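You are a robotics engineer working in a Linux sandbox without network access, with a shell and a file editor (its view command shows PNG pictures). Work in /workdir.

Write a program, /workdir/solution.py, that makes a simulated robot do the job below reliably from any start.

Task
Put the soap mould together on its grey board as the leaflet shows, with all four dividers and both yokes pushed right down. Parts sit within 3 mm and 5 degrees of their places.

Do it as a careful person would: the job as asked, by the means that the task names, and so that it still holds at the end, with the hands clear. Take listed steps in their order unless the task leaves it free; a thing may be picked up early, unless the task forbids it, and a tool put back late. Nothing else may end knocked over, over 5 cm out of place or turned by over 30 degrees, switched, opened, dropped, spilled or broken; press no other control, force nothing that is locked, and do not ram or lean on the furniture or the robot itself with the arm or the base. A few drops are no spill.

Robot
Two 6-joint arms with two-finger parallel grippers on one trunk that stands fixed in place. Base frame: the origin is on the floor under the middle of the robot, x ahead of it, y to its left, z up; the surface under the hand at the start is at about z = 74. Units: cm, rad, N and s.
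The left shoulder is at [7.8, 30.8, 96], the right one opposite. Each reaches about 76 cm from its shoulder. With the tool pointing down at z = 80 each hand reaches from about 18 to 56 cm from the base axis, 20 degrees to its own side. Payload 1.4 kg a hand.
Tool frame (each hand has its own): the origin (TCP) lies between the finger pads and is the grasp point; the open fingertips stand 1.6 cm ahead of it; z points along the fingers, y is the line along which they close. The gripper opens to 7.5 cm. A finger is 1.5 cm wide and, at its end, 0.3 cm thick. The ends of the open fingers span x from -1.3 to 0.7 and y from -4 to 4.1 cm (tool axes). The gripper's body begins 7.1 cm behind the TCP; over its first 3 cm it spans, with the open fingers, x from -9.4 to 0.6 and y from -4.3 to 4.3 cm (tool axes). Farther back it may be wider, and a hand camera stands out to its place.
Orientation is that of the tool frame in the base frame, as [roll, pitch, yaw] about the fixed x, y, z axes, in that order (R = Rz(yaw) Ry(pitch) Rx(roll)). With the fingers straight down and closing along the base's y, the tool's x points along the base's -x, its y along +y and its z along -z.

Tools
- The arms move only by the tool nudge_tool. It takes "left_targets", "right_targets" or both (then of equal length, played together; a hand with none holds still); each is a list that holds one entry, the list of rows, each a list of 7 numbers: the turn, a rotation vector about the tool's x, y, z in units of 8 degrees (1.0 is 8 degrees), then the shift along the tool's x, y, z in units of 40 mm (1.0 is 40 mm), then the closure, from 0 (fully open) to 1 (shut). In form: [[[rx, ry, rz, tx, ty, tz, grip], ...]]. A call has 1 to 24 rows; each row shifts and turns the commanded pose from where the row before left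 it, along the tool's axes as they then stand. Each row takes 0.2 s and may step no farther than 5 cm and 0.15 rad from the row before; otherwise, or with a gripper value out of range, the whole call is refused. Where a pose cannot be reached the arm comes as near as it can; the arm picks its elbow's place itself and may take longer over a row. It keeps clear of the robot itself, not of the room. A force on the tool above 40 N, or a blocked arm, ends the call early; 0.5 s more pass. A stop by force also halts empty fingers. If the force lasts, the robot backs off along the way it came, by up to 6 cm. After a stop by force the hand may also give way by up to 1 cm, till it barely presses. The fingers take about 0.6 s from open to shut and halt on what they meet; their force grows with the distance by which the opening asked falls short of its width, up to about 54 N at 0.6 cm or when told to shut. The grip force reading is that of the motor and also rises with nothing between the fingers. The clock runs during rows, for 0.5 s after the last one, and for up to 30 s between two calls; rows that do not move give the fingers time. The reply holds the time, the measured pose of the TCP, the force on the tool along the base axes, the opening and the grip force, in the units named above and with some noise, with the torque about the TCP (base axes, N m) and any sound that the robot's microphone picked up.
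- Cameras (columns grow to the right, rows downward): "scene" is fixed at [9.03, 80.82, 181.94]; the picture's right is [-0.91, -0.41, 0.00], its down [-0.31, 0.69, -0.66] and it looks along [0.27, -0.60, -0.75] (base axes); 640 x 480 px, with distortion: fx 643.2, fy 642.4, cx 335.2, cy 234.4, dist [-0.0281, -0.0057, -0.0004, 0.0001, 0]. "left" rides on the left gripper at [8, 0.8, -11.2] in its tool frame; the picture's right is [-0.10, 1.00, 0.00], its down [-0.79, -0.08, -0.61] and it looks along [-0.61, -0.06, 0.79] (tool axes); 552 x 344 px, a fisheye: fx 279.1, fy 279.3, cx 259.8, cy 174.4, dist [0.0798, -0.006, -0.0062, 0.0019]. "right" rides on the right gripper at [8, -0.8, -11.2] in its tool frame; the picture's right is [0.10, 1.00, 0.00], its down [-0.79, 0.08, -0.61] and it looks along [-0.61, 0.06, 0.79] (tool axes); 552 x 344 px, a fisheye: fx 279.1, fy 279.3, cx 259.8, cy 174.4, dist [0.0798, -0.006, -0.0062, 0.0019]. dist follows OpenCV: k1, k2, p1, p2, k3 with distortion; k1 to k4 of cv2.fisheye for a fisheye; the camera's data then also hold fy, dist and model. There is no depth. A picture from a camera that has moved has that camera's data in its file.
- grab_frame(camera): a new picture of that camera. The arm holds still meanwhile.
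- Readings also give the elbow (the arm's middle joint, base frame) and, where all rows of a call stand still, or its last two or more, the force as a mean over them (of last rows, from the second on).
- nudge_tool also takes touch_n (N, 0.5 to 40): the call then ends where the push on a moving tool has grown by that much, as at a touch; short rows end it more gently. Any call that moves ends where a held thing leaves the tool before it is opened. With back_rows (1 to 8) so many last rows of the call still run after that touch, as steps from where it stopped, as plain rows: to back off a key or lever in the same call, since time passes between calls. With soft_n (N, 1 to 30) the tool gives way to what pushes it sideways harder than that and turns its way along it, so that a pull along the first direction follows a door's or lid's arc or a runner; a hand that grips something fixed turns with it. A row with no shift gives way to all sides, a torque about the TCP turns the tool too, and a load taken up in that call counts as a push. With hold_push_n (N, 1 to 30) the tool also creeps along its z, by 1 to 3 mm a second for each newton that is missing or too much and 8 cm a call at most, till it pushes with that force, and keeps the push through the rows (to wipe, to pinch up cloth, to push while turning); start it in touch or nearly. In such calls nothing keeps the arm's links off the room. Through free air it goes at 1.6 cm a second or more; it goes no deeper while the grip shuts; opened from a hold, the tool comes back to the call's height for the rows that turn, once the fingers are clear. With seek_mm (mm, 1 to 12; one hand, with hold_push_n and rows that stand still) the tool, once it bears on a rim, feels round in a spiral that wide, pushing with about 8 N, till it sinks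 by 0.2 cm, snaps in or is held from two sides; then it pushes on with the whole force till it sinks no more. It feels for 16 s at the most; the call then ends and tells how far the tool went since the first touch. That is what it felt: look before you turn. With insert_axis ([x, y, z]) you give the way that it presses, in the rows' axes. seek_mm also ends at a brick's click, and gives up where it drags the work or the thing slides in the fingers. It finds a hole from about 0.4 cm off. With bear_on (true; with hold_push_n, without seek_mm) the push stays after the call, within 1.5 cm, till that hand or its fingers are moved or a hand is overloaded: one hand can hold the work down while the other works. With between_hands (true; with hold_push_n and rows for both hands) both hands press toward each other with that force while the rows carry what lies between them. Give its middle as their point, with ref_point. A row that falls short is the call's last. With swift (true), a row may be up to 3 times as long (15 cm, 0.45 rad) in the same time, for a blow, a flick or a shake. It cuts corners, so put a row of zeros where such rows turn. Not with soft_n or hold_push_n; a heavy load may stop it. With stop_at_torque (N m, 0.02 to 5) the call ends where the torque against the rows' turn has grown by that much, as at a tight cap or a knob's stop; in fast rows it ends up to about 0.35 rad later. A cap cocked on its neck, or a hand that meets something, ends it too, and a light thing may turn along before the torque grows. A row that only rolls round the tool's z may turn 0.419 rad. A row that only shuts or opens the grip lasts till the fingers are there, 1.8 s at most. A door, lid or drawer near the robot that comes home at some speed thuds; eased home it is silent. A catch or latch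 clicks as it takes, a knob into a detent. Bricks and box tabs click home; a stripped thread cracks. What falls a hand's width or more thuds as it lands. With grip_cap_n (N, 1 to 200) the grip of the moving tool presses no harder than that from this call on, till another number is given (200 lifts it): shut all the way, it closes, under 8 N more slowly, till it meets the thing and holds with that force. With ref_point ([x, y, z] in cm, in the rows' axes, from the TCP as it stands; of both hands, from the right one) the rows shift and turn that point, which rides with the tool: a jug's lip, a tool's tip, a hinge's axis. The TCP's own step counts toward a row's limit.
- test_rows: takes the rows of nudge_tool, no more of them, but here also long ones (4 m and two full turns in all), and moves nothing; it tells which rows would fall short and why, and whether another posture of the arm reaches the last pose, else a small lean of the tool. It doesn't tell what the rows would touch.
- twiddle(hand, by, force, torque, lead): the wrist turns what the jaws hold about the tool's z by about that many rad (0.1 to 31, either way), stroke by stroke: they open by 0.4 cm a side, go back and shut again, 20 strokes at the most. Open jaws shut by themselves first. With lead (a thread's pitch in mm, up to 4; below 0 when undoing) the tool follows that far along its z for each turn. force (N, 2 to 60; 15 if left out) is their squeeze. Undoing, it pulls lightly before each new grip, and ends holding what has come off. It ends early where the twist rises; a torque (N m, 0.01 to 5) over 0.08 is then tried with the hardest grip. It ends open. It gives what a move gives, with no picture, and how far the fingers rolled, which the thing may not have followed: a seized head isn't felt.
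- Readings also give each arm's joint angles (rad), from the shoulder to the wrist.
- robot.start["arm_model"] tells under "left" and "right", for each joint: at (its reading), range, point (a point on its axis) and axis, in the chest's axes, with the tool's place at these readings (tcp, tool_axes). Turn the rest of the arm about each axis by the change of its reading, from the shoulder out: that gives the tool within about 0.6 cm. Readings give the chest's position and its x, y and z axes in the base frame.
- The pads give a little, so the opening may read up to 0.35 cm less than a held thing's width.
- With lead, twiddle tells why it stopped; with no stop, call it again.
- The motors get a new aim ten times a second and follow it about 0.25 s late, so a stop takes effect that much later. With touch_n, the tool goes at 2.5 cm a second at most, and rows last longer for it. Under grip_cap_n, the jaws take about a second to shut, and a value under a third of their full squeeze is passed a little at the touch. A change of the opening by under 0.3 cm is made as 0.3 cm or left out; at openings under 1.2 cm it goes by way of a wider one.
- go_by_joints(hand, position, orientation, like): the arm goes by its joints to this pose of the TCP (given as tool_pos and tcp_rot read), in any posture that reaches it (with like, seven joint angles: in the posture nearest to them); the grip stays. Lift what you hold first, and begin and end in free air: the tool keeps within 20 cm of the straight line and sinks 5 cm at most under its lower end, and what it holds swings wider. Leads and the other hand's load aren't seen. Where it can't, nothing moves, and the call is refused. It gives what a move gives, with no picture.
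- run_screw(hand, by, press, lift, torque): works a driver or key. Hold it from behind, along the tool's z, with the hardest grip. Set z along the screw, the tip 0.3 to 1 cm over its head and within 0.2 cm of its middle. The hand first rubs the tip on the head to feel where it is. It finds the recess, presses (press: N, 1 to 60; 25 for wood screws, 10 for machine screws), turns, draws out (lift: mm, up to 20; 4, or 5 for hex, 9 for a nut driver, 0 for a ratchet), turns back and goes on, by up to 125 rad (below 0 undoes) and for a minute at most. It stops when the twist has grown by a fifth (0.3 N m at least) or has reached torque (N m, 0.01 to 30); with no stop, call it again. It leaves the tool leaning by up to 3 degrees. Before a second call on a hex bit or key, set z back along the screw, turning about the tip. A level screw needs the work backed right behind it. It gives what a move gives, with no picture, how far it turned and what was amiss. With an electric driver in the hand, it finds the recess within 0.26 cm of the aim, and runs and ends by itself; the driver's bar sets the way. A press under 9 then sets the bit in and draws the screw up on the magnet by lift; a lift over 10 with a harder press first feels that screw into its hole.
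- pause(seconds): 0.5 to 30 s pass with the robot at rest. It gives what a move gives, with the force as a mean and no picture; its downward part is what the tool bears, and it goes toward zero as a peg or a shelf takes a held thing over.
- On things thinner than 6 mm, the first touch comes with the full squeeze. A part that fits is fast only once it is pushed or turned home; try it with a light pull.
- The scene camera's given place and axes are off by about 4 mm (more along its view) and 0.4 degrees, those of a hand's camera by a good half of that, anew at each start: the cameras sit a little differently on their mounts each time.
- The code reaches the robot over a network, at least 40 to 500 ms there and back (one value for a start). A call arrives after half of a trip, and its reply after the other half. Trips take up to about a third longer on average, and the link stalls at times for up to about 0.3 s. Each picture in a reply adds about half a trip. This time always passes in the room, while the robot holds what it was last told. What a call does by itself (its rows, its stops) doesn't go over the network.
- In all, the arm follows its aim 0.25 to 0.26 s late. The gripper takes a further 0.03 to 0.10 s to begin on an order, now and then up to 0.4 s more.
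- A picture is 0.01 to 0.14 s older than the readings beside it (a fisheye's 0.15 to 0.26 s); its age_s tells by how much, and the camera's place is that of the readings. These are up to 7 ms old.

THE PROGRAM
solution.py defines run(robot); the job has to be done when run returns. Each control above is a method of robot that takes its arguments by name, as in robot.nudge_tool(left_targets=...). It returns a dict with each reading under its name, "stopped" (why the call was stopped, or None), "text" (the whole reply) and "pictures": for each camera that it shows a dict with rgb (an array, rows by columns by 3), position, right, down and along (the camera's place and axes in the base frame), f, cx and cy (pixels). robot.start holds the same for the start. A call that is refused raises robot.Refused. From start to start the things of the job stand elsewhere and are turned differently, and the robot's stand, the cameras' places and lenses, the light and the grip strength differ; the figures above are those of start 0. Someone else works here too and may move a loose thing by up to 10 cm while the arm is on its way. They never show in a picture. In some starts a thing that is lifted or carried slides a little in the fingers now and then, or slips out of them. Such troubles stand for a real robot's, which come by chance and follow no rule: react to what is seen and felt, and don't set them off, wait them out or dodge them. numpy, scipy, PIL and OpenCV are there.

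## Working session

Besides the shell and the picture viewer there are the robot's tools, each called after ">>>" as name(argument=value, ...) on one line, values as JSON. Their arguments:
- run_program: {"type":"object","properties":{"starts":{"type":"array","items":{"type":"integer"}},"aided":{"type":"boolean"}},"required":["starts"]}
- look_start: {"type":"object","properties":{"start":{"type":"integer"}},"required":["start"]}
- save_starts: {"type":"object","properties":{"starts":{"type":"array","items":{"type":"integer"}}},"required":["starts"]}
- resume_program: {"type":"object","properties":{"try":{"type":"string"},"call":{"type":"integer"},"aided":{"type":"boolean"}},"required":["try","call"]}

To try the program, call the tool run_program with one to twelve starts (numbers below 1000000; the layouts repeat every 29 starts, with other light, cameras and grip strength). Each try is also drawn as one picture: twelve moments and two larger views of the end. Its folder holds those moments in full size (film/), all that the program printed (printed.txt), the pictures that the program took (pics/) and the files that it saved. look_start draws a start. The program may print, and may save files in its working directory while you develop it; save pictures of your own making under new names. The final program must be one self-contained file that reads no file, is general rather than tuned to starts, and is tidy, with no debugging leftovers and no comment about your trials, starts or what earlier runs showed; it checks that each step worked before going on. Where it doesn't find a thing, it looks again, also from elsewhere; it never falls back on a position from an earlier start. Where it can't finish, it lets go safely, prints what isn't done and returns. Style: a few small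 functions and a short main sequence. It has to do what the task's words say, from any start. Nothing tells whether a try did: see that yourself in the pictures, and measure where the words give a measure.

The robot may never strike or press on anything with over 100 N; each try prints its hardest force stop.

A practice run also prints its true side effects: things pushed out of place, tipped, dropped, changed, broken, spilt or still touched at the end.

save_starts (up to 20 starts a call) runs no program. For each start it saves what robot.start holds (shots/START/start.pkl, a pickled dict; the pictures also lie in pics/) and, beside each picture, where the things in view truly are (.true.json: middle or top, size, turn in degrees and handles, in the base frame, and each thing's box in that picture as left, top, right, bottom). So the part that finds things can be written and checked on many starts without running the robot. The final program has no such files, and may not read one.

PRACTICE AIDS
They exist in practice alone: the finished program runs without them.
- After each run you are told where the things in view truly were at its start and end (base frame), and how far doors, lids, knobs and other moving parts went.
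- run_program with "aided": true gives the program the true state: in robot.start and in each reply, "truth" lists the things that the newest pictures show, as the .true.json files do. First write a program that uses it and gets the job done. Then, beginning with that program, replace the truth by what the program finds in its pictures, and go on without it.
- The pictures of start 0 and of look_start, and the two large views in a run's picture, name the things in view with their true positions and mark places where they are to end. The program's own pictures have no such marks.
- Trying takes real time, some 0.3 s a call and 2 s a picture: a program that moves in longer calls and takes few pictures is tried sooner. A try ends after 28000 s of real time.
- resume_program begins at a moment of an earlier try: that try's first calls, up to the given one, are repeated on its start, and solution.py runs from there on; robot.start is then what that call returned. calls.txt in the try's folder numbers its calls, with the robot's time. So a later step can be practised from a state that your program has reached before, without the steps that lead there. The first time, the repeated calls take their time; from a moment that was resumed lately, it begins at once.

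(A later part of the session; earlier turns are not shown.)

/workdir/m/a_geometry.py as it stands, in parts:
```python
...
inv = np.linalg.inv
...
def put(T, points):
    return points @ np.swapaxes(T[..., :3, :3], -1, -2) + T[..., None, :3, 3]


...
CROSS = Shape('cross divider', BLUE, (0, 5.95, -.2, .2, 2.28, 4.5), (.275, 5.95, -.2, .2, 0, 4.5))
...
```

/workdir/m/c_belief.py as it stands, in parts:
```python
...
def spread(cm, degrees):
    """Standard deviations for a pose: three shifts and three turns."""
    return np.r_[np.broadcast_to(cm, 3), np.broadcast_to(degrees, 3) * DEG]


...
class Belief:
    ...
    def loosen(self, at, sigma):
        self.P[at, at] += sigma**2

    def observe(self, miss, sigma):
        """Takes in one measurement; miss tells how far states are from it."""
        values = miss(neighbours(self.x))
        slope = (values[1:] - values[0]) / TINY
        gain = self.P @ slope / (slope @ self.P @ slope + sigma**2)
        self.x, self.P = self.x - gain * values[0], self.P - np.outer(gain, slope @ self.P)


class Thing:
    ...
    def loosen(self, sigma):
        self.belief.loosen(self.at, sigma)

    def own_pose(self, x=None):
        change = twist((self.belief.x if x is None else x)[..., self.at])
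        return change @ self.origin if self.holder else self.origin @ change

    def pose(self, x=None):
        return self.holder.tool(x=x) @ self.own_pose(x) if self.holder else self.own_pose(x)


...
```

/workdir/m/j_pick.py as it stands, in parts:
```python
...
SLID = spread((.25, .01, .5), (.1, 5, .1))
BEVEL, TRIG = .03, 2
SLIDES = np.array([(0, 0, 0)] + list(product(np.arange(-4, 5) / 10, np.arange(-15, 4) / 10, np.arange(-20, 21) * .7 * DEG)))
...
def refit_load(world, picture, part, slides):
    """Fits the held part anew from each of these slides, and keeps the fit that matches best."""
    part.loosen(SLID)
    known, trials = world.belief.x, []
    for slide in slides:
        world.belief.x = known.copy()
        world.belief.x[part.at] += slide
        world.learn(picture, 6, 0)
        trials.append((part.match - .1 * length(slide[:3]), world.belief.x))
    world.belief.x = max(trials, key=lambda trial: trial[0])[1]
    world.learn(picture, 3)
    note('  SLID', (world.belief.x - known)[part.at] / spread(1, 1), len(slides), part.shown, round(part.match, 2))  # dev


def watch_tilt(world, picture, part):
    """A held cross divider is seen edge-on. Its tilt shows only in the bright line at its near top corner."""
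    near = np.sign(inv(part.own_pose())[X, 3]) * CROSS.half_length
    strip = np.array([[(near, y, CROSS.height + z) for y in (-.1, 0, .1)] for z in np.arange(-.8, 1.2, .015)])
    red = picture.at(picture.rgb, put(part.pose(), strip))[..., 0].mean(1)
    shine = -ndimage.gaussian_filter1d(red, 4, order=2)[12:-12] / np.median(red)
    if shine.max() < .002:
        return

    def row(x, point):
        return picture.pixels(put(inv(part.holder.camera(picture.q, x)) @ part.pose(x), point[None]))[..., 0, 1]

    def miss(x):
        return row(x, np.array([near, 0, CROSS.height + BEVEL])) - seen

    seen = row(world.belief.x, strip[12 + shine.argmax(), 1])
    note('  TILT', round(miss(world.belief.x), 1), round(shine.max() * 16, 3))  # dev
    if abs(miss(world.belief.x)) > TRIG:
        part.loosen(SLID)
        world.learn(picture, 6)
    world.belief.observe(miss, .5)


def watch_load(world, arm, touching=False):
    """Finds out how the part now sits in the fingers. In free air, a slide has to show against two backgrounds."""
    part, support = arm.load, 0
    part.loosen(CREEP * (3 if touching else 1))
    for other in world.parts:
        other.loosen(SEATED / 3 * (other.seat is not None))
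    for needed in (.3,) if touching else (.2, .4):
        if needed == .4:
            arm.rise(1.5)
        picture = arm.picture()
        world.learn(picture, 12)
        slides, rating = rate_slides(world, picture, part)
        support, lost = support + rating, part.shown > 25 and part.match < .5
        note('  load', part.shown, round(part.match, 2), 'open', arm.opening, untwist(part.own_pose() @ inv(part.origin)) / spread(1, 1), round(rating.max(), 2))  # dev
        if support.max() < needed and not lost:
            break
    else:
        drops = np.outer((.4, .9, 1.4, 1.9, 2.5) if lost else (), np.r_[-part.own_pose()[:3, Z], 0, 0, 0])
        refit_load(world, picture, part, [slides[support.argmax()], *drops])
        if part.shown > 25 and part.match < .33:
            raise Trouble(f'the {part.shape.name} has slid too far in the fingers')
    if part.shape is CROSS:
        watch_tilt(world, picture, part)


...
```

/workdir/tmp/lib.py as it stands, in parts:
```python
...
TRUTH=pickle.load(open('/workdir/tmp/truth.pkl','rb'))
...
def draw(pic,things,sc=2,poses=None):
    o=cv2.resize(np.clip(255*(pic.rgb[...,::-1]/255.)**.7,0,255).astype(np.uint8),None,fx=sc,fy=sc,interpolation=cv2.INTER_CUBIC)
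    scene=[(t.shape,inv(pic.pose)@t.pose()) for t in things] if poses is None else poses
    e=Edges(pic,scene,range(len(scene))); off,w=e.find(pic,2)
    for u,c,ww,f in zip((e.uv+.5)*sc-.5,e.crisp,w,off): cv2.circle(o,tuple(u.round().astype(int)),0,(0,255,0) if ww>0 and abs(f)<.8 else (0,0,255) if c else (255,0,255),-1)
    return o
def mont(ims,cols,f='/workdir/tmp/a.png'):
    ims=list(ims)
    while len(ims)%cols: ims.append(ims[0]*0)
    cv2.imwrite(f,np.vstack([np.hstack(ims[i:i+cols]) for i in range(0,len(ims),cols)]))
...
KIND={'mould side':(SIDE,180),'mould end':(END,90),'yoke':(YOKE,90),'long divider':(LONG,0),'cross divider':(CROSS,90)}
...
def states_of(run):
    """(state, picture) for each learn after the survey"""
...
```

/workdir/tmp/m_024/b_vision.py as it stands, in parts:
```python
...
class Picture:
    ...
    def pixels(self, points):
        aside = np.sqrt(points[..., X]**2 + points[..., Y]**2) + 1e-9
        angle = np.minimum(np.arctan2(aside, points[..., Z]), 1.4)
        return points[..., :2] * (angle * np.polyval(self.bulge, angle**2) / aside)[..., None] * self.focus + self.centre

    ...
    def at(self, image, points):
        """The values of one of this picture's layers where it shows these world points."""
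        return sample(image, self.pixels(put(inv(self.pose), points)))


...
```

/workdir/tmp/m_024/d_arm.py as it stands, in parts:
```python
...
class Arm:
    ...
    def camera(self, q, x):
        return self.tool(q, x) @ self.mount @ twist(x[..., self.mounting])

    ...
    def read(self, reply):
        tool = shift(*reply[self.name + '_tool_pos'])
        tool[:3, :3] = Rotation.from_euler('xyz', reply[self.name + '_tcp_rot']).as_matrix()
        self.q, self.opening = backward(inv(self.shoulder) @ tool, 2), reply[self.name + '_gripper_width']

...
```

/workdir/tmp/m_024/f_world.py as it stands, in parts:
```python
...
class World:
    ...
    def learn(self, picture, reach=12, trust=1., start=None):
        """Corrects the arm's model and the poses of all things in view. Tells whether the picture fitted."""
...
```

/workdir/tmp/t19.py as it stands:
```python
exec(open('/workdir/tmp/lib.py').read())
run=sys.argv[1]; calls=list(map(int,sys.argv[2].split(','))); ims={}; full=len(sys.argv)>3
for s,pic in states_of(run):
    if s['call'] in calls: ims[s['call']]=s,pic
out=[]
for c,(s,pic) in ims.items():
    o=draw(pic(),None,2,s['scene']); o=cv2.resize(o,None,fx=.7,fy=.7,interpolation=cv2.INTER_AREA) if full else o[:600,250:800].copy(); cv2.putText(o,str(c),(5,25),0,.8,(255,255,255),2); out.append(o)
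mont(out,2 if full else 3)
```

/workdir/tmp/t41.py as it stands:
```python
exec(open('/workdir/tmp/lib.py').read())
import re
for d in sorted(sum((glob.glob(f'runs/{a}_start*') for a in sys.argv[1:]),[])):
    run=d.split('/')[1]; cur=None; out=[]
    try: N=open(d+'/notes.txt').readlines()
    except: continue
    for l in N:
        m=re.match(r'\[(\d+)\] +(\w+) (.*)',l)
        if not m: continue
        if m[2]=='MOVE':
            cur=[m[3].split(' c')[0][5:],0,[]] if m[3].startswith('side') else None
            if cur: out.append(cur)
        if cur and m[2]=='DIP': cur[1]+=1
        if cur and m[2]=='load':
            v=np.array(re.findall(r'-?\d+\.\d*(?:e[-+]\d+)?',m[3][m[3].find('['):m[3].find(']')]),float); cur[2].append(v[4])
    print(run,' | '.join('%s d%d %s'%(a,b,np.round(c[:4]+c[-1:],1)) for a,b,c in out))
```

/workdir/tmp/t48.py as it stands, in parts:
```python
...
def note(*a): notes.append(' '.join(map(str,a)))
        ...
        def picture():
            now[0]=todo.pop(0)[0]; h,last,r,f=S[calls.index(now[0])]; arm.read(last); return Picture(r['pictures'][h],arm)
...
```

```bash
cd /workdir; sed -i 's/^        part.loosen(SLID)$/        part.loosen(TILTED)/; s/^BEVEL, TRIG = .03, 2/BEVEL, TRIG, TILTED = .03, 1.5, spread((.05, .003, .1), (.05, 5, .05))/' m/j_pick.py; grep -n "TILTED" m/j_pick.py; (V=1 python3 tmp/t48.py cross 0/2 > tmp/c0.txt & V=1 python3 tmp/t48.py cross 1/2 > tmp/c1.txt; wait); cat tmp/c0.txt tmp/c1.txt | grep -v "^  load" | awk '/^0/{printf "\n%s |",$0;next} /TILT/{printf " %s",$2}' | sort | tee tmp/cross_new2.txt
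```

```text
6:BEVEL, TRIG, TILTED = .03, 1.5, spread((.05, .003, .1), (.05, 5, .05))
59:        part.loosen(TILTED)

021_start69 cross 353 piv [-0.2  1.1  0.6  0.5  0.7  0.6] along,up [0.3 0.7] m 1.00 own 3.5   | -0.9 -4.5 -0.2 -0.2 0.1 -0.2
021_start69 cross 384 piv [-0.5 -0.1  0.3 -0.4 -0.3  0.4 -0.1] along,up [ 0.7 -0.1] m 1.00 own -0.2   | 0.4 -0.2 0.1 -0.2 0.1 0.1 -0.2
021_start69 cross 426 piv [-0.5 -0.2  0.3  0.3  0.3  0.5  0.4  0.4] along,up [ 0.2 -0. ] m 1.00 own 0.0   | 0.3 -0.2 0.1 -0.2 0.1 0.1 0.1 -0.2
021_start82 cross 271 piv [ 0.4 -0.5  0.4 -0.5  0.4  0.4  0.3  0.9] along,up [ 0.7 -0. ] m 0.79 own -0.4   | 0.1 0.3 -0.2 0.3 -0.2 -0.4 0.3 0.3
021_start82 cross 341 piv [ 0.7 -0.4  0.4  0.4  0.7 -0.3  0.4  0.4] along,up [-0.2 -0. ] m 0.83 own -0.3   | -0.2 -0.2 0.1 -0.2 0.1 -0.2 0.3 -0.2
021_start82 cross 399 piv [1.5 2.  2.2 1.9 1.8 2.2 2.1] along,up [-1.8  3.1] m 0.64 own 3.7   | -5.8 -0.2 -0.2 0.1 -0.2 0.1 0.1
021_start85 cross 497 piv [-0.3 -0.5 -0.7 -0.6 -0.  -0.5 -0.5] along,up [0.9 0.2] m 0.80 own -0.2 S  | 0.4 0.1 0.1 0.1 -0.2 0.3 -0.2
021_start85 cross 553 piv [-0.2  0.7  0.7  0.4  0.9  0.6  0.7  1. ] along,up [-0.1  0.4] m 0.88 own 3.0   | -0.9 -3.1 0.1 -0.2 0.1 0.1 0.1 0.1
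021_start85 cross 609 piv [-0.5  0.4 -0.4  1.7  1.3  1.6  1.6  1.5] along,up [-0.1  0.8] m 0.84 own 1.2   | 0.3 -0.2 0.1 -2.3 -0.2 0.1 0.1 -0.2
022_start30 cross 265 piv [-0.  -0.3 -0.1  0.4  0.4  0.4  0.7] along,up [0.7 0.3] m 0.89 own -0.1   | 0.1 0.1 -0.2 0.1 -0.2 0.1 -0.2
022_start30 cross 300 piv [0.3 1.2 0.8 0.8 1.  0.9 0.7 0.9] along,up [0.2 1.2] m 0.81 own 3.2   | 0.1 -3.8 -0.2 0.1 -0.2 0.1 -0.2 -0.2
022_start30 cross 347 piv [ 0.4  0.4  0.4 -0.   0.4  0.4  0.2] along,up [0.2 0.4] m 1.00 own 0.1   | -0.2 0.1 -0.2 0.1 0.1 0.1 -0.4
022_start62 cross 334 piv [-0.1 -0.1  0.   0.2 -0.1 -0.4 -0.2] along,up [ 1.5 -1. ] m 0.85 own 4.6 S  | -0.5 -3.6 -0.2 0.1 -0.2 0.1 -0.2
022_start62 cross 375 piv [-0.1 -0.3 -0.   0.4  0.4  0.4 -0.2] along,up [ 0.6 -0.1] m 0.84 own -0.2   | -0.2 -0.2 0.1 -0.2 0.1 -0.2 0.1
022_start62 cross 415 piv [0.4 0.2 0.5 0.4 0.9 0.3 0.4 0.4] along,up [0.1 0.7] m 0.76 own 2.7   | 0.1 -3.5 -0.2 0.1 0.1 -0.2 -0.2 0.1
022_start69 cross 237 piv [-0.2  0.5  0.3  0.2  0.3 -0.1  0.3 -0.1] along,up [ 0.5 -0.5] m 1.00 own -0.2   | -0.4 0.1 0.1 -0.2 0.1 0.1 -0.2 0.1
022_start69 cross 285 piv [-0.2 -0.6 -0.   0.4  0.4  0.4] along,up [0.6 0.4] m 0.89 own -0.2   | -0.2 -0.2 0.1 -0.2 0.1 0.1
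022_start69 cross 321 piv [ 0.4  0.4 -0.3  0.3 -0.2  0.8  0.5 -0. ] along,up [0.6 0. ] m 1.00 own -0.4   | 0.1 0.1 0.1 0.1 -0.2 -0.2 0.1 -0.2
022_start69 cross 467 piv [ 0.6  0.1 -0.8 -0.1 -0.3 -0.5 -0.3] along,up [0.2 0.6] m 0.96 own 3.4 S  | 1.8 0.1 -0.2 -0.2 0.1 0.1 -0.4
022_start89 cross 373 piv [ 0.4  0.5 -0.   0.2  0.6  0.3  0.5 -0.1] along,up [ 0.8 -0.5] m 0.90 own 0.0   | -0.2 -0.2 0.1 -0.2 0.1 0.1 0.1 -0.2
022_start89 cross 414 piv [ 0.5  0.   0.1 -0.2  0.1  0.  -0.1] along,up [ 1.5 -1.3] m 0.83 own 11.7 S  | -9.3 0.1 -0.2 0.1 -0.2 0.1 0.1
022_start89 cross 513 piv [0.1 0.4 0.3 0.3 0.4 0.3] along,up [ 0.5 -0.5] m 0.87 own -0.1   | -0.4 0.1 0.1 0.1 0.1 -0.2
023_start100 cross 321 piv [1.9 2.1 2.2 1.8 2.  1.7 1.6] along,up [0.2 2.4] m 0.58 own 14.7 S  | -14.4 -0.2 0.1 -0.2 -0.2 -0.2 0.1
023_start100 cross 556 piv [0.1 1.2 1.4 1.  1.5 1.5 0.9 1.2] along,up [-0.4  2. ] m 1.00 own 4.5   | -0.4 -5.6 0.1 -0.2 0.1 0.1 -0.2 0.1
023_start100 cross 660 piv [0.4 0.5 0.8 0.7 0.7 0.8 0.6 0.8] along,up [-0.7  1.2] m 0.78 own 2.5   | 0.9 -3.5 0.1 -0.2 0.1 0.1 -0.2 0.4
023_start101 cross 264 piv [0.3 0.9 1.1 1.2 0.9 0.7 0.7] along,up [0.5 1.1] m 0.79 own 6.4   | -6.4 0.1 -3.1 0.1 -0.2 0.1 -0.2
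023_start101 cross 326 piv [-0.4 -0.1  0.3  0.4 -0.2  0.   0.1  0.3] along,up [ 0.8 -0.6] m 0.85 own 0.2   | -1.0 0.1 -0.2 0.1 -0.2 0.1 -0.2 0.1
023_start101 cross 388 piv [0.4 0.2 0.3 0.3 0.4 0.4] along,up [-0.2  0.4] m 0.86 own -0.1   | -0.2 0.1 0.1 0.1 -0.2 -0.2
023_start102 cross 229 piv [ 0.2  0.2 -0.1  0.4 -0.1 -0.  -0.2  0.4] along,up [ 1.1 -0.4] m 1.00 own -0.1   | 0.1 -0.2 -0.2 0.1 0.1 -0.2 0.1 -0.2
023_start102 cross 281 piv [-0.2 -0.5  0.2  0.1  0.1 -0.  -0.7 -0. ] along,up [0.4 0.7] m 1.00 own -0.6   | 0.4 0.1 -0.2 0.1 0.1 -0.2 0.1 0.1
023_start102 cross 329 piv [-0.2 -0.   0.5  0.5  0.3  0.4  0.5] along,up [ 0.2 -0. ] m 1.00 own -0.1   | -0.7 0.1 -0.2 0.1 0.1 0.1 -0.2
023_start103 cross 277 piv [0.1 0.2 0.5 0.3 0.5 0.4 0.4] along,up [0.3 0.3] m 0.74 own -0.4   | -0.2 -0.2 -0.2 0.1 0.4 -0.2 -0.2
023_start103 cross 314 piv [ 0.3  0.2 -0.5 -0.6  0.1 -0.3] along,up [0.7 0.4] m 0.78 own -0.4   | 0.1 -0.2 0.1 0.1 0.1 -0.2
023_start103 cross 348 piv [-0.2  0.4 -0.4 -0.3  0.2  0.4  0.5  0.9] along,up [0.2 0.9] m 0.82 own -0.6   | 0.1 0.1 0.1 -0.2 0.1 -0.2 0.1 -0.2
023_start105 cross 261 piv [-0.   0.1  0.2  0.4  0.4  0.8  0.2] along,up [0.7 0.1] m 0.86 own -0.1   | -0.6 -0.2 0.1 0.1 0.1 0.1 -0.4
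023_start105 cross 298 piv [ 0.4  0.3  0.4  0.4  0.3  0.5 -0.1  0.2] along,up [ 0.9 -0.2] m 0.81 own -0.0   | -0.2 0.1 -0.2 0.1 -0.2 0.1 0.1 -0.2
023_start105 cross 341 piv [-0.2 -0.1  0.2  0.5  0.4 -0.3  0.5] along,up [ 0.6 -0.1] m 0.85 own -0.1   | -0.2 -0.2 0.1 -0.2 0.1 0.1 -0.2
023_start106 cross 379 piv [ 0.2  0.5 -0.9 -0.5 -0.3 -0.2 -0. ] along,up [0.1 1. ] m 0.64 own -1.1   | 0.6 0.1 0.1 0.1 0.4 -0.2 -0.4
023_start106 cross 416 piv [-0.4 -0.7 -0.7 -0.3 -0.7 -0.7 -0.2 -0.1] along,up [0.6 0.5] m 0.65 own -1.1   | 1.0 0.1 -0.2 0.1 0.1 0.1 -0.2 0.1
023_start106 cross 469 piv [-0.4 -0.3 -0.3 -0.5  0.  -0.   0.2  0.2] along,up [0.4 1.3] m 0.70 own -0.9   | 0.9 -0.2 0.1 0.1 -0.2 0.1 -0.2 0.1
023_start109 cross 339 piv [-0.3  0.4 -0.1  0.5  0.4  0.5] along,up [ 0.7 -0.2] m 0.83 own -0.1   | -0.9 -0.2 -0.2 0.1 0.1 -0.2
023_start109 cross 371 piv [-0.2  0.1 -0.1  0.7  0.4  0.4] along,up [ 0.4 -0.5] m 0.88 own -0.2   | -0.4 -0.2 0.1 -0.2 0.1 -0.2
023_start109 cross 404 piv [-0.3 -0.3 -0.6 -0.6 -0.5 -0.6] along,up [0.1 0.2] m 0.88 own -0.6   | 0.6 0.1 0.1 0.1 0.1 -0.2
023_start91 cross 219 piv [ 0.1 -0.5  0.7  0.6  0.8  0.7  0.6] along,up [ 0.7 -0.2] m 1.00 own -0.1   | -0.5 0.1 -0.2 0.1 0.1 -0.2 0.1
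023_start91 cross 257 piv [-0.1 -0.3 -0.3  0.4  0.9  0.5  0.8  0.7] along,up [0.6 0.1] m 0.85 own -0.3   | -0.2 0.1 0.1 0.1 -0.2 0.1 0.1 -0.2
023_start91 cross 300 piv [ 0.4 -0.4  0.2 -0.3  0.1 -0.1 -0.5  0.4] along,up [0.4 0.3] m 1.00 own -0.5   | 0.4 0.1 0.1 -0.2 0.1 0.1 -0.2 -0.2
```

```bash
cd /workdir; python3 - <<'E'
p='m/j_pick.py'; s=open(p).read()
a=s.index('def watch_tilt'); b=s.index('def watch_load')
s=s[:a]+'''def watch_tilt(world, picture, part):
    """A held cross divider is seen edge-on. Its tilt shows only in the bright line on its near top corner."""
    def row(x, point):
        return picture.pixels(put(inv(part.holder.camera(picture.q, x)) @ part.pose(x), point[None]))[..., 0, 1]

    corner = np.array([np.sign(inv(part.own_pose())[X, 3]) * CROSS.half_length, 0, CROSS.height + .03])
    strip = corner + np.array([[(0, y, z) for y in (-.1, 0, .1)] for z in np.arange(-.8, 1.2, .015)])
    red = picture.at(picture.rgb, put(part.pose(), strip))[..., 0].mean(1)
    shine = -ndimage.gaussian_filter1d(red, 4, order=2)[12:-12]
    if shine.max() > .002 * np.median(red):
        seen = row(world.belief.x, strip[12 + shine.argmax(), 1])
        note('  TILT', round(row(world.belief.x, corner) - seen, 1), round(shine.max() / np.median(red) * 16, 3))  # dev
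        if abs(row(world.belief.x, corner) - seen) > 1.5:
            part.loosen(SLID)
            world.learn(picture, 6)
        world.belief.observe(lambda x: row(x, corner) - seen, .5)


'''+s[b:]
s=s.replace("BEVEL, TRIG, TILTED = .03, 1.5, spread((.05, .003, .1), (.05, 5, .05))\n","")
open(p,'w').write(s)
E
(python3 tmp/t48.py cross 0/2 > tmp/c0.txt & python3 tmp/t48.py cross 1/2 > tmp/c1.txt; wait); sort tmp/c0.txt tmp/c1.txt > tmp/cross_new.txt; awk '{if ($0 ~ /own [1-9]/) print}' tmp/cross_new.txt; python3 tmp/t41.py 024; python3 tmp/t39.py 024
```

```text
021_start69 cross 353 piv [-0.2  1.1  0.5  0.5  0.6  0.6] along,up [0.3 0.7] m 1.00 own 3.5  
021_start82 cross 399 piv [1.4 1.8 1.9 1.5 1.4 1.9 1.8] along,up [-1.2  2.2] m 0.64 own 4.1  
021_start85 cross 553 piv [-0.2  0.5  0.5  0.2  0.7  0.4  0.5  0.8] along,up [ 0.1 -0.1] m 0.88 own 3.2  
022_start30 cross 300 piv [0.3 1.2 0.9 0.8 1.1 0.9 0.8 1. ] along,up [0.2 1.3] m 0.81 own 3.1  
022_start62 cross 334 piv [-0.1 -0.1 -0.   0.2 -0.1 -0.5 -0.3] along,up [ 1.5 -1.1] m 0.85 own 4.6 S 
022_start62 cross 415 piv [ 0.4 -0.1  0.2  0.2  0.7  0.1  0.1  0.2] along,up [ 0.5 -0.2] m 0.77 own 2.9  
022_start69 cross 467 piv [ 0.5  0.2 -0.7  0.  -0.1 -0.3 -0.1] along,up [0.4 0.1] m 0.93 own 3.6 S 
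022_start89 cross 414 piv [ 0.5 -0.1 -0.1 -0.4 -0.1 -0.1 -0.3] along,up [ 1.6 -1.6] m 0.83 own 11.9 S 
023_start100 cross 321 piv [1.8 1.9 1.9 1.5 1.6 1.3 1.2] along,up [0.6 1.6] m 0.74 own 15.1 S 
023_start100 cross 556 piv [0.1 1.1 1.2 1.  1.4 1.4 0.9 1. ] along,up [-0.2  1.6] m 1.00 own 4.7  
023_start100 cross 660 piv [0.4 0.1 0.4 0.4 0.2 0.6 0.4 0.5] along,up [-0.2  0.2] m 0.81 own 2.7  
023_start101 cross 264 piv [0.4 0.8 0.6 0.7 0.4 0.3 0.3] along,up [ 1.1 -0.4] m 0.81 own 6.9  
024_start116 L6.0/35 in7 d1 [0.4 0.4 0.4 0.4 0.5] | R9.0/25 t-10 d3 [-0.1  0.2  0.2  0.2 -0.2]
024_start117 L6.0/35 in5 d1 [0.2 0.2 0.2 0.2 0.2] | R9.0/25 d1 [-0.4 -0.5 -0.4 -0.4 -0.4]
024_start121 L6.0/40 in5 d1 [0.3 0.3 0.3 0.3 0.4] | L9.0/15 d1 [-0.   0.5  0.1 -0.1 -0.4]
024_start124 L9.0/25 d1 [-0.   0.1  0.1  0.1  0.2] | L9.0/5 d1 [0.4 0.3 0.3 0.3 0.4]
024_start126 L7.5/20 d1 [-0.4 -0.2 -0.1 -0.1 -0.1] | L9.0/5 d1 [0.2 0.3 0.3 0.2 0.3]
024_start128 L9.0/25 d1 [0.  0.1 0.2 0.3 0.3] | L9.0/5 d1 [0.2 0.2 0.3 2.1 2.3]
024_start129 L6.0/40 shallow tight in5 d1 [0.4 0.4 0.4 0.4 0.5] | L9.0/15 d1 [ 0.6  0.2  0.  -0.  -0. ]
024_start132 L6.0/40 in5 d7 [0.4 0.4 0.4 0.4 0.5] | L9.0/15 d1 [ 0.1 -0.  -0.2 -0.3 -0.4]
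024_start135 R6.0/30 in3 d1 [-0.2 -0.1 -0.1 -0.1 -0.1] | L9.0/10 d1 [-0.2 -0.2 -0.2  1.5  1.8]
024_start138 L9.0/15 d7 [-0.7 -1.2 -1.4 -1.4 -1.9] | L9.0/5 d1 [0.4 0.3 0.3 0.3 0.5]
024_start141 L6.0/25 d2 [ 0.4  0.4  0.4  0.4 -0.2] | L9.0/5 d1 [0.2 0.2 0.2 0.2 0. ]
024_start143 L6.0/40 d1 [-0.  -0.2 -0.1 -0.1 -0.1] | L9.0/10 d1 [-0.6 -0.6 -0.6 -0.5 -0.4]
side calls [ 32.   59.7 153. ] dips [ 0 20  1  1  0  0  0  2] DOWN [-0.1  1.9  4.9  5.8] LEFT along,across,up,roll 90/100: [0.8 1.3 0.7 1. ] [1.4 2.  1.2 1.7]
end calls [35.  44.5 61. ] dips [ 0 22  1  1] DOWN [-2.6  0.1  0.9  1.7] LEFT along,across,up,roll 90/100: [1.4 1.7 1.  1.8] [2.  3.5 1.5 2.2]
long divider calls [31.  35.8 37. ] dips [ 0 12] DOWN [-3.1 -0.4  0.7  0.8] LEFT along,across,up,roll 90/100: [1.2 1.5 1.1 1. ] [1.6 2.  1.6 1.4]
cross divider calls [40.  52.8 64. ] dips [ 0  0 30  3  1] DOWN [-0.6  0.2  0.9  2.6] LEFT along,across,up,roll 90/100: [1.  1.8 1.  1.3] [1.6 2.7 1.2 3.5]
yoke calls [40.  53.7 58. ] dips [ 0  0 22] DOWN [-1.8 -0.6  0.1  1. ] LEFT along,across,up,roll 90/100: [0.6 1.  0.8 1. ] [0.9 1.4 1.1 1.3]
```

```bash
cd /workdir; cat tmp/t40.py; grep -n "MOVE side" runs/024_start132/notes.txt runs/024_start138/notes.txt runs/024_start116/notes.txt;  grep -E "MOVE|hook|DIP|SLID|SEEN" runs/024_start132/notes.txt | head -50
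```

```text
exec(open('/workdir/tmp/lib.py').read())
import re
run=sys.argv[1]; a,b=map(int,sys.argv[2:4]); s0=int(run.split('start')[1])
st,L=pickle.load(open(f'/workdir/runs/{run}/log.pkl','rb')); B=inv(true_board(s0))
T={i:(aims,q) for i,n,h,aims,q,r in track(run)}
for l in open(f'/workdir/runs/{run}/notes.txt'):
    m=re.match(r'\[(\d+)\] +(\w+) (.*)',l)
    if not m or not a<=int(m[1])<=b or m[2] not in sys.argv[4].split(','): continue
    c=int(m[1]); n,k,r=L[c-1]; x=''
    if n=='grab_frame':
        u=min([u for u in r['truth'] if 'side' in u['name']] or [None],key=lambda u:u and abs(put(B,np.array([u['centre']]))[0][0])+abs(put(B,np.array([u['centre']]))[0][1]-float(sys.argv[5] if len(sys.argv)>5 else 7)))
        if u: x='true %s low %.1f span %.1f'%(put(B,np.array([u['centre']]))[0]-(0,0,4.15),u['foot_top_z'][0]-75.4,np.diff(u['foot_top_z'])[0])
    elif c in T: x='q %s miss %s'%((T[c][1]/DEG).round(0),(T[c][1]-T[c][0][-1])/DEG)
    print(l.strip()[:75],x)
runs/024_start132/notes.txt:1:[40] MOVE side L6.0/40 in5 c13
runs/024_start132/notes.txt:127:[184] MOVE side L9.0/15 c1
runs/024_start138/notes.txt:1:[40] MOVE side L9.0/15 c3
runs/024_start138/notes.txt:140:[197] MOVE side L9.0/5 c1
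runs/024_start116/notes.txt:1:[40] MOVE side L6.0/35 in7 c13
runs/024_start116/notes.txt:30:[78] MOVE side R9.0/25 t-10 c4
[40] MOVE side L6.0/40 in5 c13
[58]     SEEN [ 1.38  0.07  0.   14.22 15.89]
[59]   hook [ 0.38  1.   -1.06  5.98  1.26]
[61]   DIP 1.15 [ 0.28  0.68 -0.64  6.14  0.97] 0 0
[68]     SEEN [-0.38  1.16  0.56 20.83 21.32]
[74]     SEEN [ 0.73  2.12  1.4  13.27 13.62]
[77]     SEEN [-0.94 -0.2   0.37 16.05 15.53]
[78]   hook [ 0.71  0.71 -1.14  6.71  3.28]
[80]   DIP 1.15 [ 0.39  0.83 -0.76  7.15  3.8 ] 0 0
[87]     SEEN [ 0.14  2.29  1.1  14.97 15.14]
[93]     SEEN [-0.64 -1.14 -1.23 20.59 20.87]
[99]     SEEN [-1.41 -1.2  -2.08 20.97 20.19]
[101]   hook [-0.31  0.   -0.8   6.18  2.64]
[103]   DIP 1.15 [ 0.37 -0.13 -0.65  6.11  2.14] 0 0
[108]     SEEN [-0.77  0.59 -0.24 17.59 17.79]
[114]     SEEN [ 0.29  0.88  0.87 16.63 16.48]
[120]     SEEN [ 1.22  0.3   1.77 13.9  13.95]
[121]   hook [ 0.33 -0.19 -1.19  7.08  3.07]
[123]   DIP 1.15 [ 0.44  0.13 -0.71  7.27  2.8 ] 0 0.05
[130]     SEEN [ 0.01 -0.86 -1.6  23.99 22.96]
[135]     SEEN [-0.63 -0.44 -0.16 20.58 20.72]
[137]   hook [-0.04  1.95 -0.86  8.01  2.71]
[139]   DIP 1.15 [ 0.16  1.56 -0.96  9.03  3.04] 0 -0.05
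[146]     SEEN [-0.98 -1.69 -1.77 19.58 19.8 ]
[152]     SEEN [ 0.29  0.37  0.93 17.64 17.42]
[155]     SEEN [ 0.24  0.21 -0.35 20.4  20.09]
[157]   hook [-0.26  2.44 -0.09  7.23  3.01]
[159]   DIP 1.15 [ 0.66  0.93 -0.72  8.17  3.18] 0.08 0
[164]     SEEN [ 0.34  0.77  0.23 14.96 15.34]
[170]     SEEN [-0.8  -2.56 -2.71 24.85 23.29]
[176]     SEEN [-0.29 -1.    0.51 17.52 17.61]
[177]   hook [-0.26  0.92 -0.09  5.85  1.73]
[179]   DIP 1.15 [ 0.34 -0.03 -0.67  5.77  2.12] -0.08 0
[184] MOVE side L9.0/15 c1
[208]     SEEN [ 1.07 -1.41 -1.79 17.9  18.08]
[211]     SEEN [-0.68 -0.39 -0.03 15.51 15.45]
[212]   hook [-1.42 -1.08 -0.79  0.04  2.91]
[214]   DIP 1.15 [-0.74 -0.33 -0.2   0.13  4.08] 0 0
[219] MOVE end R4.8/10 c1
[241]     SEEN [-0.35  0.46  0.77 59.13 58.54]
[247]     SEEN [-0.49  0.52  1.08 59.36 59.32]
[252]     SEEN [ 0.66  0.19  0.26 60.34 60.74]
[256]   DIP 5.5 [ 0.84  0.44  0.38 45.51 45.41] 0 0
[264] MOVE end R4.8/25 t10 c5
[281]     SEEN [ 2.04 -0.74 -0.42 56.71 56.99]
[284]     SEEN [ 1.   -0.12  0.14 59.15 59.42]
[287]     SEEN [ 0.04 -0.49 -0.67 59.42 59.41]
[291]   DIP 5.5 [ 0.06 -0.56 -0.09 40.63 40.64] 0 0
[299] MOVE long divider R5.6/15 c2
[316]     SEEN [ 0.5   0.51  0.47 53.03 53.1 ]
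```

```bash
cd /workdir; python3 tmp/t40.py 024_start138 40 197 SLID,hook,DIP,DOWN,sink 7; python3 tmp/t40.py 024_start116 78 160 SLID,hook,DIP,DOWN,sink -7; python3 tmp/t40.py 024_start132 40 184 SLID,DIP,DOWN,sink 7;  python3 tmp/t40.py 024_start141 40 100 SLID,hook,DIP,DOWN,sink 7; grep -h "DIP 1.15" runs/024_start*/notes.txt | cut -c1-70
```

```text
[73]   hook [-0.61 -0.28 -0.49  6.36  0.93] q [-38.  67.  44.  61. -11. -51.] miss [-0.08 -1.38  0.48  0.72 -0.85 -0.  ]
[75]   DIP 1.15 [-0.41 -0.67 -0.56  6.82  1.23] 0 0 true [0.1  6.9  0.05] low 0.0 span 5.7
[96]   hook [ 0.16 -1.63 -1.01  6.6   2.22] q [-38.  67.  43.  61. -11. -51.] miss [-0.08 -1.63  0.61  0.88 -0.59  0.22]
[98]   DIP 1.15 [ 0.08 -1.86 -1.02  7.2   3.11] 0 0 true [0.1  6.9  0.15] low 0.0 span 5.8
[118]   hook [-0.08  0.02 -0.89  6.32  2.6 ] q [-38.  68.  42.  62. -11. -51.] miss [-0.14 -1.44  0.32  1.31 -0.68  0.01]
[120]   DIP 1.15 [-0.04 -0.41 -0.87  6.7   2.9 ] 0 0 true [0.1  6.9  0.15] low 0.0 span 5.8
[134]   hook [ 0.47 -0.81 -1.37  5.    0.3 ] q [-38.  67.  44.  60. -11. -51.] miss [-0.12 -2.16  1.99 -0.09 -0.65  0.06]
[136]   DIP 1.15 [-0.08 -0.9  -1.19  6.94  0.06] 0 0.05 true [0.1  6.8  0.05] low 0.0 span 5.5
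[154]   hook [ 0.48 -0.57 -0.9   5.48  0.25] q [-38.  68.  43.  61. -11. -51.] miss [-0.16 -2.56  2.58 -0.34 -0.87  0.06]
[156]   DIP 1.15 [ 0.26 -0.79 -0.82  6.12  0.16] 0 -0.05 true [-0.    6.9   0.05] low 0.0 span 5.5
[169]   hook [ 0.54 -1.19 -0.71  5.54  0.28] q [-38.  68.  43.  61. -11. -51.] miss [-0.17 -2.25  2.16 -0.26 -0.79  0.26]
[171]   DIP 1.15 [ 0.22 -1.11 -0.78  6.35  0.6 ] 0.08 0 true [0.1  6.9  0.05] low 0.0 span 5.6
[190]   hook [-0.19 -0.78 -0.41  4.56  0.54] q [-38.  68.  42.  62. -11. -51.] miss [-0.17 -2.57  2.97 -0.51 -0.65  0.27]
[192]   DIP 1.15 [-0.03 -1.23 -0.71  5.93  0.12] -0.08 0 true [0.1  6.9  0.05] low 0.0 span 5.5
[193]   sink -0.7 [-1.54  0.11 -0.14  5.83  1.96] q [-38.  69.  39.  64. -11. -51.] miss [ 0.29 -2.64  3.54 -0.6  -1.13 -0.4 ]
[193]   DOWN [-1.54  0.11 -0.14  5.83  1.96] q [-38.  69.  39.  64. -11. -51.] miss [ 0.29 -2.64  3.54 -0.6  -1.13 -0.4 ]
[110]   hook [ 0.17  0.69  1.57  5.14 -0.13] q [19. 41. 93. 41. 26. 71.] miss [-0.12 -1.34 -0.37  1.05  0.53  0.24]
[112]   DIP 1.15 [-0.12  0.87  1.54  6.04 -0.11] 0 0 true [ 0.2  -6.9   0.25] low 0.0 span 6.1
[119]   hook [-0.75  0.94  1.08  5.22 -0.46] q [19. 41. 93. 42. 26. 71.] miss [ 0.02 -1.04 -0.84  1.28  0.6  -0.04]
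[121]   DIP 1.15 [-0.68  1.63  1.06  6.01 -0.5 ] 0 0 true [ 0.2  -6.9   0.25] low 0.0 span 6.0
[138]   hook [-1.59  1.18  1.74  4.72 -1.06] q [20. 41. 93. 41. 26. 71.] miss [ 0.14 -1.01 -0.47  0.67  0.39 -0.17]
[140]   DIP 1.15 [-1.11  2.1   1.86  5.12 -0.85] 0 0 true [ 0.2  -6.9   0.15] low 0.0 span 5.8
[141]   sink -0.7 [-2.53  2.3   1.55  2.55 -0.79] q [20. 42. 93. 42. 26. 71.] miss [-0.22 -1.27  0.76  0.27  0.28  0.08]
[141]   DOWN [-2.53  2.3   1.55  2.55 -0.79] q [20. 42. 93. 42. 26. 71.] miss [-0.22 -1.27  0.76  0.27  0.28  0.08]
[61]   DIP 1.15 [ 0.28  0.68 -0.64  6.14  0.97] 0 0 true [-0.    6.6   0.35] low 0.0 span 6.1
[80]   DIP 1.15 [ 0.39  0.83 -0.76  7.15  3.8 ] 0 0 true [-0.    6.6   0.55] low 0.3 span 6.0
[103]   DIP 1.15 [ 0.37 -0.13 -0.65  6.11  2.14] 0 0 true [-0.    6.6   0.35] low 0.1 span 6.0
[123]   DIP 1.15 [ 0.44  0.13 -0.71  7.27  2.8 ] 0 0.05 true [-0.    6.6   0.45] low 0.2 span 6.0
[139]   DIP 1.15 [ 0.16  1.56 -0.96  9.03  3.04] 0 -0.05 true [-0.    6.6   0.55] low 0.2 span 6.2
[159]   DIP 1.15 [ 0.66  0.93 -0.72  8.17  3.18] 0.08 0 true [-0.    6.6   0.55] low 0.3 span 6.0
[179]   DIP 1.15 [ 0.34 -0.03 -0.67  5.77  2.12] -0.08 0 true [-0.    6.6   0.35] low 0.1 span 6.0
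[180]   sink -0.7 [-0.68 -0.6  -0.22  1.81  0.2 ] q [-24.  68.  47.  41. -35. -62.] miss [ 0.3   0.18 -2.8   3.87 -0.11 -0.27]
[180]   DOWN [-0.68 -0.6  -0.22  1.81  0.2 ] q [-24.  68.  47.  41. -35. -62.] miss [ 0.3   0.18 -2.8   3.87 -0.11 -0.27]
[69]   hook [ 0.44 -0.03 -0.11  5.19  0.19] q [-30.  63.  51.  49. -21. -59.] miss [ 0.14 -0.88  0.27  1.12 -0.53  0.08]
[71]   DIP 1.15 [ 0.3  -0.56 -0.23  7.68 -0.31] 0 0 true [-0.    6.9   0.35] low 0.0 span 6.1
[89]   hook [ 1.02 -0.89 -0.7   4.84 -0.2 ] q [-30.  64.  50.  50. -21. -59.] miss [ 0.35 -0.98  0.47  0.91 -0.62  0.09]
[91]   DIP 1.15 [ 0.31  0.16 -0.17  4.06 -0.46] 0 0 true [-0.    6.8   0.15] low 0.0 span 5.7
[92]   sink -0.7 [-0.88  0.99  0.18  2.08 -0.46] q [-30.  64.  50.  50. -20. -59.] miss [ 0.55 -1.14  0.43  1.36 -0.44 -0.54]
[92]   DOWN [-0.88  0.99  0.18  2.08 -0.46] q [-30.  64.  50.  50. -20. -59.] miss [ 0.55 -1.14  0.43  1.36 -0.44 -0.54]
[73]   DIP 1.15 [ 0.44 -0.47 -0.35  4.36  0.9 ] 0 0
[112]   DIP 1.15 [-0.12  0.87  1.54  6.04 -0.11] 0 0
[121]   DIP 1.15 [-0.68  1.63  1.06  6.01 -0.5 ] 0 0
[140]   DIP 1.15 [-1.11  2.1   1.86  5.12 -0.85] 0 0
[68]   DIP 1.15 [ 0.88 -0.49 -0.41  5.01  0.01] 0 0
[94]   DIP 1.15 [-0.09  0.58  0.69  4.22 -0.33] 0 0
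[77]   DIP 1.15 [ 1.26 -0.27 -1.44  3.34  1.45] 0 0
[114]   DIP 1.15 [-0.16  0.19  0.41 -0.05  5.98] 0 0
[72]   DIP 1.15 [ 0.92 -0.05 -0.74  3.55 -0.6 ] 0 0
[106]   DIP 1.15 [-1.   -0.03  0.03  0.45  2.5 ] 0 0
[65]   DIP 1.15 [ 1.17 -1.13 -0.91  4.2  -0.17] 0 0
[99]   DIP 1.15 [-0.84 -0.12 -0.46  0.41  3.33] 0 0
[61]   DIP 1.15 [ 1.22 -0.5  -0.68  1.44 -0.56] 0 0
[89]   DIP 1.15 [-0.79  0.26 -0.11  0.36  5.1 ] 0 0
[70]   DIP 1.15 [ 2.11 -1.42 -2.06  4.42  1.13] 0 0
[110]   DIP 1.15 [-0.18 -0.15 -0.4  -0.1   4.12] 0 0
[61]   DIP 1.15 [ 0.28  0.68 -0.64  6.14  0.97] 0 0
[80]   DIP 1.15 [ 0.39  0.83 -0.76  7.15  3.8 ] 0 0
[103]   DIP 1.15 [ 0.37 -0.13 -0.65  6.11  2.14] 0 0
[123]   DIP 1.15 [ 0.44  0.13 -0.71  7.27  2.8 ] 0 0.05
[139]   DIP 1.15 [ 0.16  1.56 -0.96  9.03  3.04] 0 -0.05
[159]   DIP 1.15 [ 0.66  0.93 -0.72  8.17  3.18] 0.08 0
[179]   DIP 1.15 [ 0.34 -0.03 -0.67  5.77  2.12] -0.08 0
[214]   DIP 1.15 [-0.74 -0.33 -0.2   0.13  4.08] 0 0
[65]   DIP 1.15 [ 0.28 -0.62 -0.53 -0.06  4.78] 0 0
[103]   DIP 1.15 [-0.12  1.    0.93  0.71  5.84] 0 0
[75]   DIP 1.15 [-0.41 -0.67 -0.56  6.82  1.23] 0 0
[98]   DIP 1.15 [ 0.08 -1.86 -1.02  7.2   3.11] 0 0
[120]   DIP 1.15 [-0.04 -0.41 -0.87  6.7   2.9 ] 0 0
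[136]   DIP 1.15 [-0.08 -0.9  -1.19  6.94  0.06] 0 0.05
[156]   DIP 1.15 [ 0.26 -0.79 -0.82  6.12  0.16] 0 -0.05
[171]   DIP 1.15 [ 0.22 -1.11 -0.78  6.35  0.6 ] 0.08 0
[192]   DIP 1.15 [-0.03 -1.23 -0.71  5.93  0.12] -0.08 0
[223]   DIP 1.15 [-1.25 -0.27  0.41  1.03  4.6 ] 0 0
[71]   DIP 1.15 [ 0.3  -0.56 -0.23  7.68 -0.31] 0 0
[91]   DIP 1.15 [ 0.31  0.16 -0.17  4.06 -0.46] 0 0
[121]   DIP 1.15 [-0.53 -0.3   0.53 -0.4   4.89] 0 0
[79]   DIP 1.15 [ 0.74 -1.19 -3.28  4.6   0.94] 0 0
[128]   DIP 1.15 [ 0.04  0.14  0.89 -0.56  4.24] 0 0
```

```bash
cd /workdir; grep -E "load|SLID" runs/024_start138/notes.txt | head -30; python3 tmp/t19.py 024_start138 136 full
```

```text
[51]   load 62.0 0.87 open 1.54 [-0.06  0.01 -0.02  0.09 -0.7  -0.03] 0.11
[54]   load 58.0 0.9 open 1.54 [-0.07  0.01 -0.05  0.07 -1.21 -0.06] 0.0
[60]   load 57.0 0.93 open 1.54 [-0.09  0.01 -0.03  0.05 -1.35 -0.07] 0.0
[66]   load 53.0 0.92 open 1.54 [-0.1   0.01 -0.03  0.07 -1.38 -0.08] 0.0
[72]   load 43.0 0.93 open 1.54 [-0.1   0.01 -0.04  0.09 -1.39 -0.08] 0.0
[75]   load 59.0 0.95 open 1.54 [-0.08  0.01 -0.06  0.07 -1.33 -0.08] 0.0
[82]   load 51.0 0.94 open 1.54 [-0.09  0.01 -0.07  0.07 -1.45 -0.08] 0.0
[88]   load 46.0 0.91 open 1.54 [-0.09  0.01 -0.07  0.07 -1.44 -0.09] 0.0
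[94]   load 49.0 0.92 open 1.54 [-0.09  0.01 -0.07  0.06 -1.44 -0.1 ] 0.0
[98]   load 58.0 0.93 open 1.54 [-0.08  0.01 -0.09  0.04 -1.3  -0.12] 0.0
[105]   load 57.0 1.0 open 1.54 [-0.08  0.02 -0.09  0.01 -1.35 -0.11] 0.0
[111]   load 46.0 1.0 open 1.54 [-0.08  0.02 -0.09 -0.   -1.34 -0.11] 0.0
[117]   load 43.0 1.0 open 1.54 [-0.08  0.02 -0.09 -0.01 -1.32 -0.12] 0.0
[120]   load 58.0 0.95 open 1.54 [-0.07  0.02 -0.1  -0.03 -1.19 -0.14] 0.0
[127]   load 46.0 0.96 open 1.54 [-0.07  0.02 -0.1  -0.04 -1.2  -0.14] 0.0
[133]   load 42.0 0.93 open 1.54 [-0.07  0.02 -0.11 -0.05 -1.22 -0.15] 0.0
[136]   load 61.0 0.9 open 1.54 [-0.05  0.02 -0.12 -0.06 -1.6  -0.15] 0.0
[143]   load 59.0 0.92 open 1.54 [-0.05  0.02 -0.14 -0.06 -1.58 -0.14] 0.0
[149]   load 45.0 0.93 open 1.54 [-0.05  0.02 -0.13 -0.07 -1.57 -0.14] 0.0
[153]   load 57.0 0.91 open 1.54 [-0.05  0.02 -0.13 -0.09 -1.56 -0.14] 0.0
[156]   load 60.0 0.9 open 1.54 [-0.04  0.02 -0.14 -0.11 -1.62 -0.14] 0.0
[161]   load 42.0 0.9 open 1.54 [-0.05  0.02 -0.15 -0.12 -1.66 -0.14] 0.0
[165]   load 45.0 0.89 open 1.54 [-0.05  0.02 -0.14 -0.12 -1.64 -0.14] 0.0
[168]   load 44.0 0.91 open 1.54 [-0.05  0.02 -0.14 -0.13 -1.62 -0.14] 0.0
[171]   load 60.0 0.93 open 1.54 [-0.05  0.02 -0.15 -0.14 -1.63 -0.14] 0.0
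[178]   load 61.0 0.92 open 1.54 [-0.05  0.02 -0.16 -0.15 -1.69 -0.14] 0.0
[182]   load 46.0 0.89 open 1.54 [-0.05  0.02 -0.15 -0.16 -1.65 -0.14] 0.0
[188]   load 50.0 0.88 open 1.54 [-0.06  0.02 -0.14 -0.16 -1.65 -0.14] 0.0
[192]   load 61.0 0.95 open 1.54 [-0.04  0.02 -0.14 -0.18 -1.89 -0.14] 0.0
[208]   load 77.0 0.83 open 1.54 [ 0.05 -0.01 -0.12 -0.29  0.42 -0.09] 0.0
```

View /workdir/tmp/a.png

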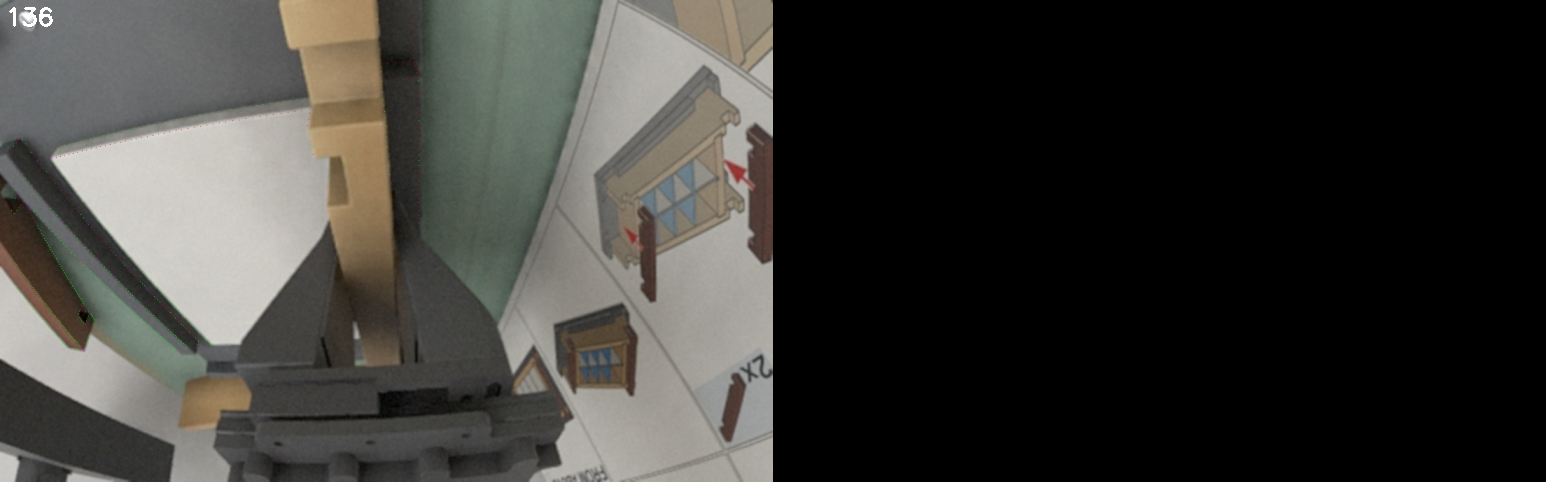

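```bash
cd /workdir; python3 - <<'E'
exec(open('/workdir/tmp/lib.py').read())
out=[]
for run,cs in ('024_start135',(312,315,320,662)),:
    for s,p in states_of(run):
        if s['call'] in cs and len(out)<4:
            pic=p(); o=draw(pic,None,3,s['scene'])[0:700,450:1250].copy(); cv2.putText(o,str(s['call']),(5,25),0,.8,(255,255,255),2); out.append(o)
mont(out,2)
print([ (t['name'],t.get('size'),t['foot_top_z']) for t in TRUTH[135%29] if t['name'] not in KIND])
E
```

```text
[('red coupling', [1.8, 1.8, 5.3], [73.8, 75.9]), ('yellow coupling', [1.8, 1.8, 5.3], [73.8, 75.9]), ('leaflet', [42.0, 12.6, 29.3], [74.0, 103.3]), ('green coupling', [1.8, 1.8, 5.3], [73.8, 75.9]), ('blue coupling', [1.8, 1.8, 5.3], [73.8, 75.9])]
```

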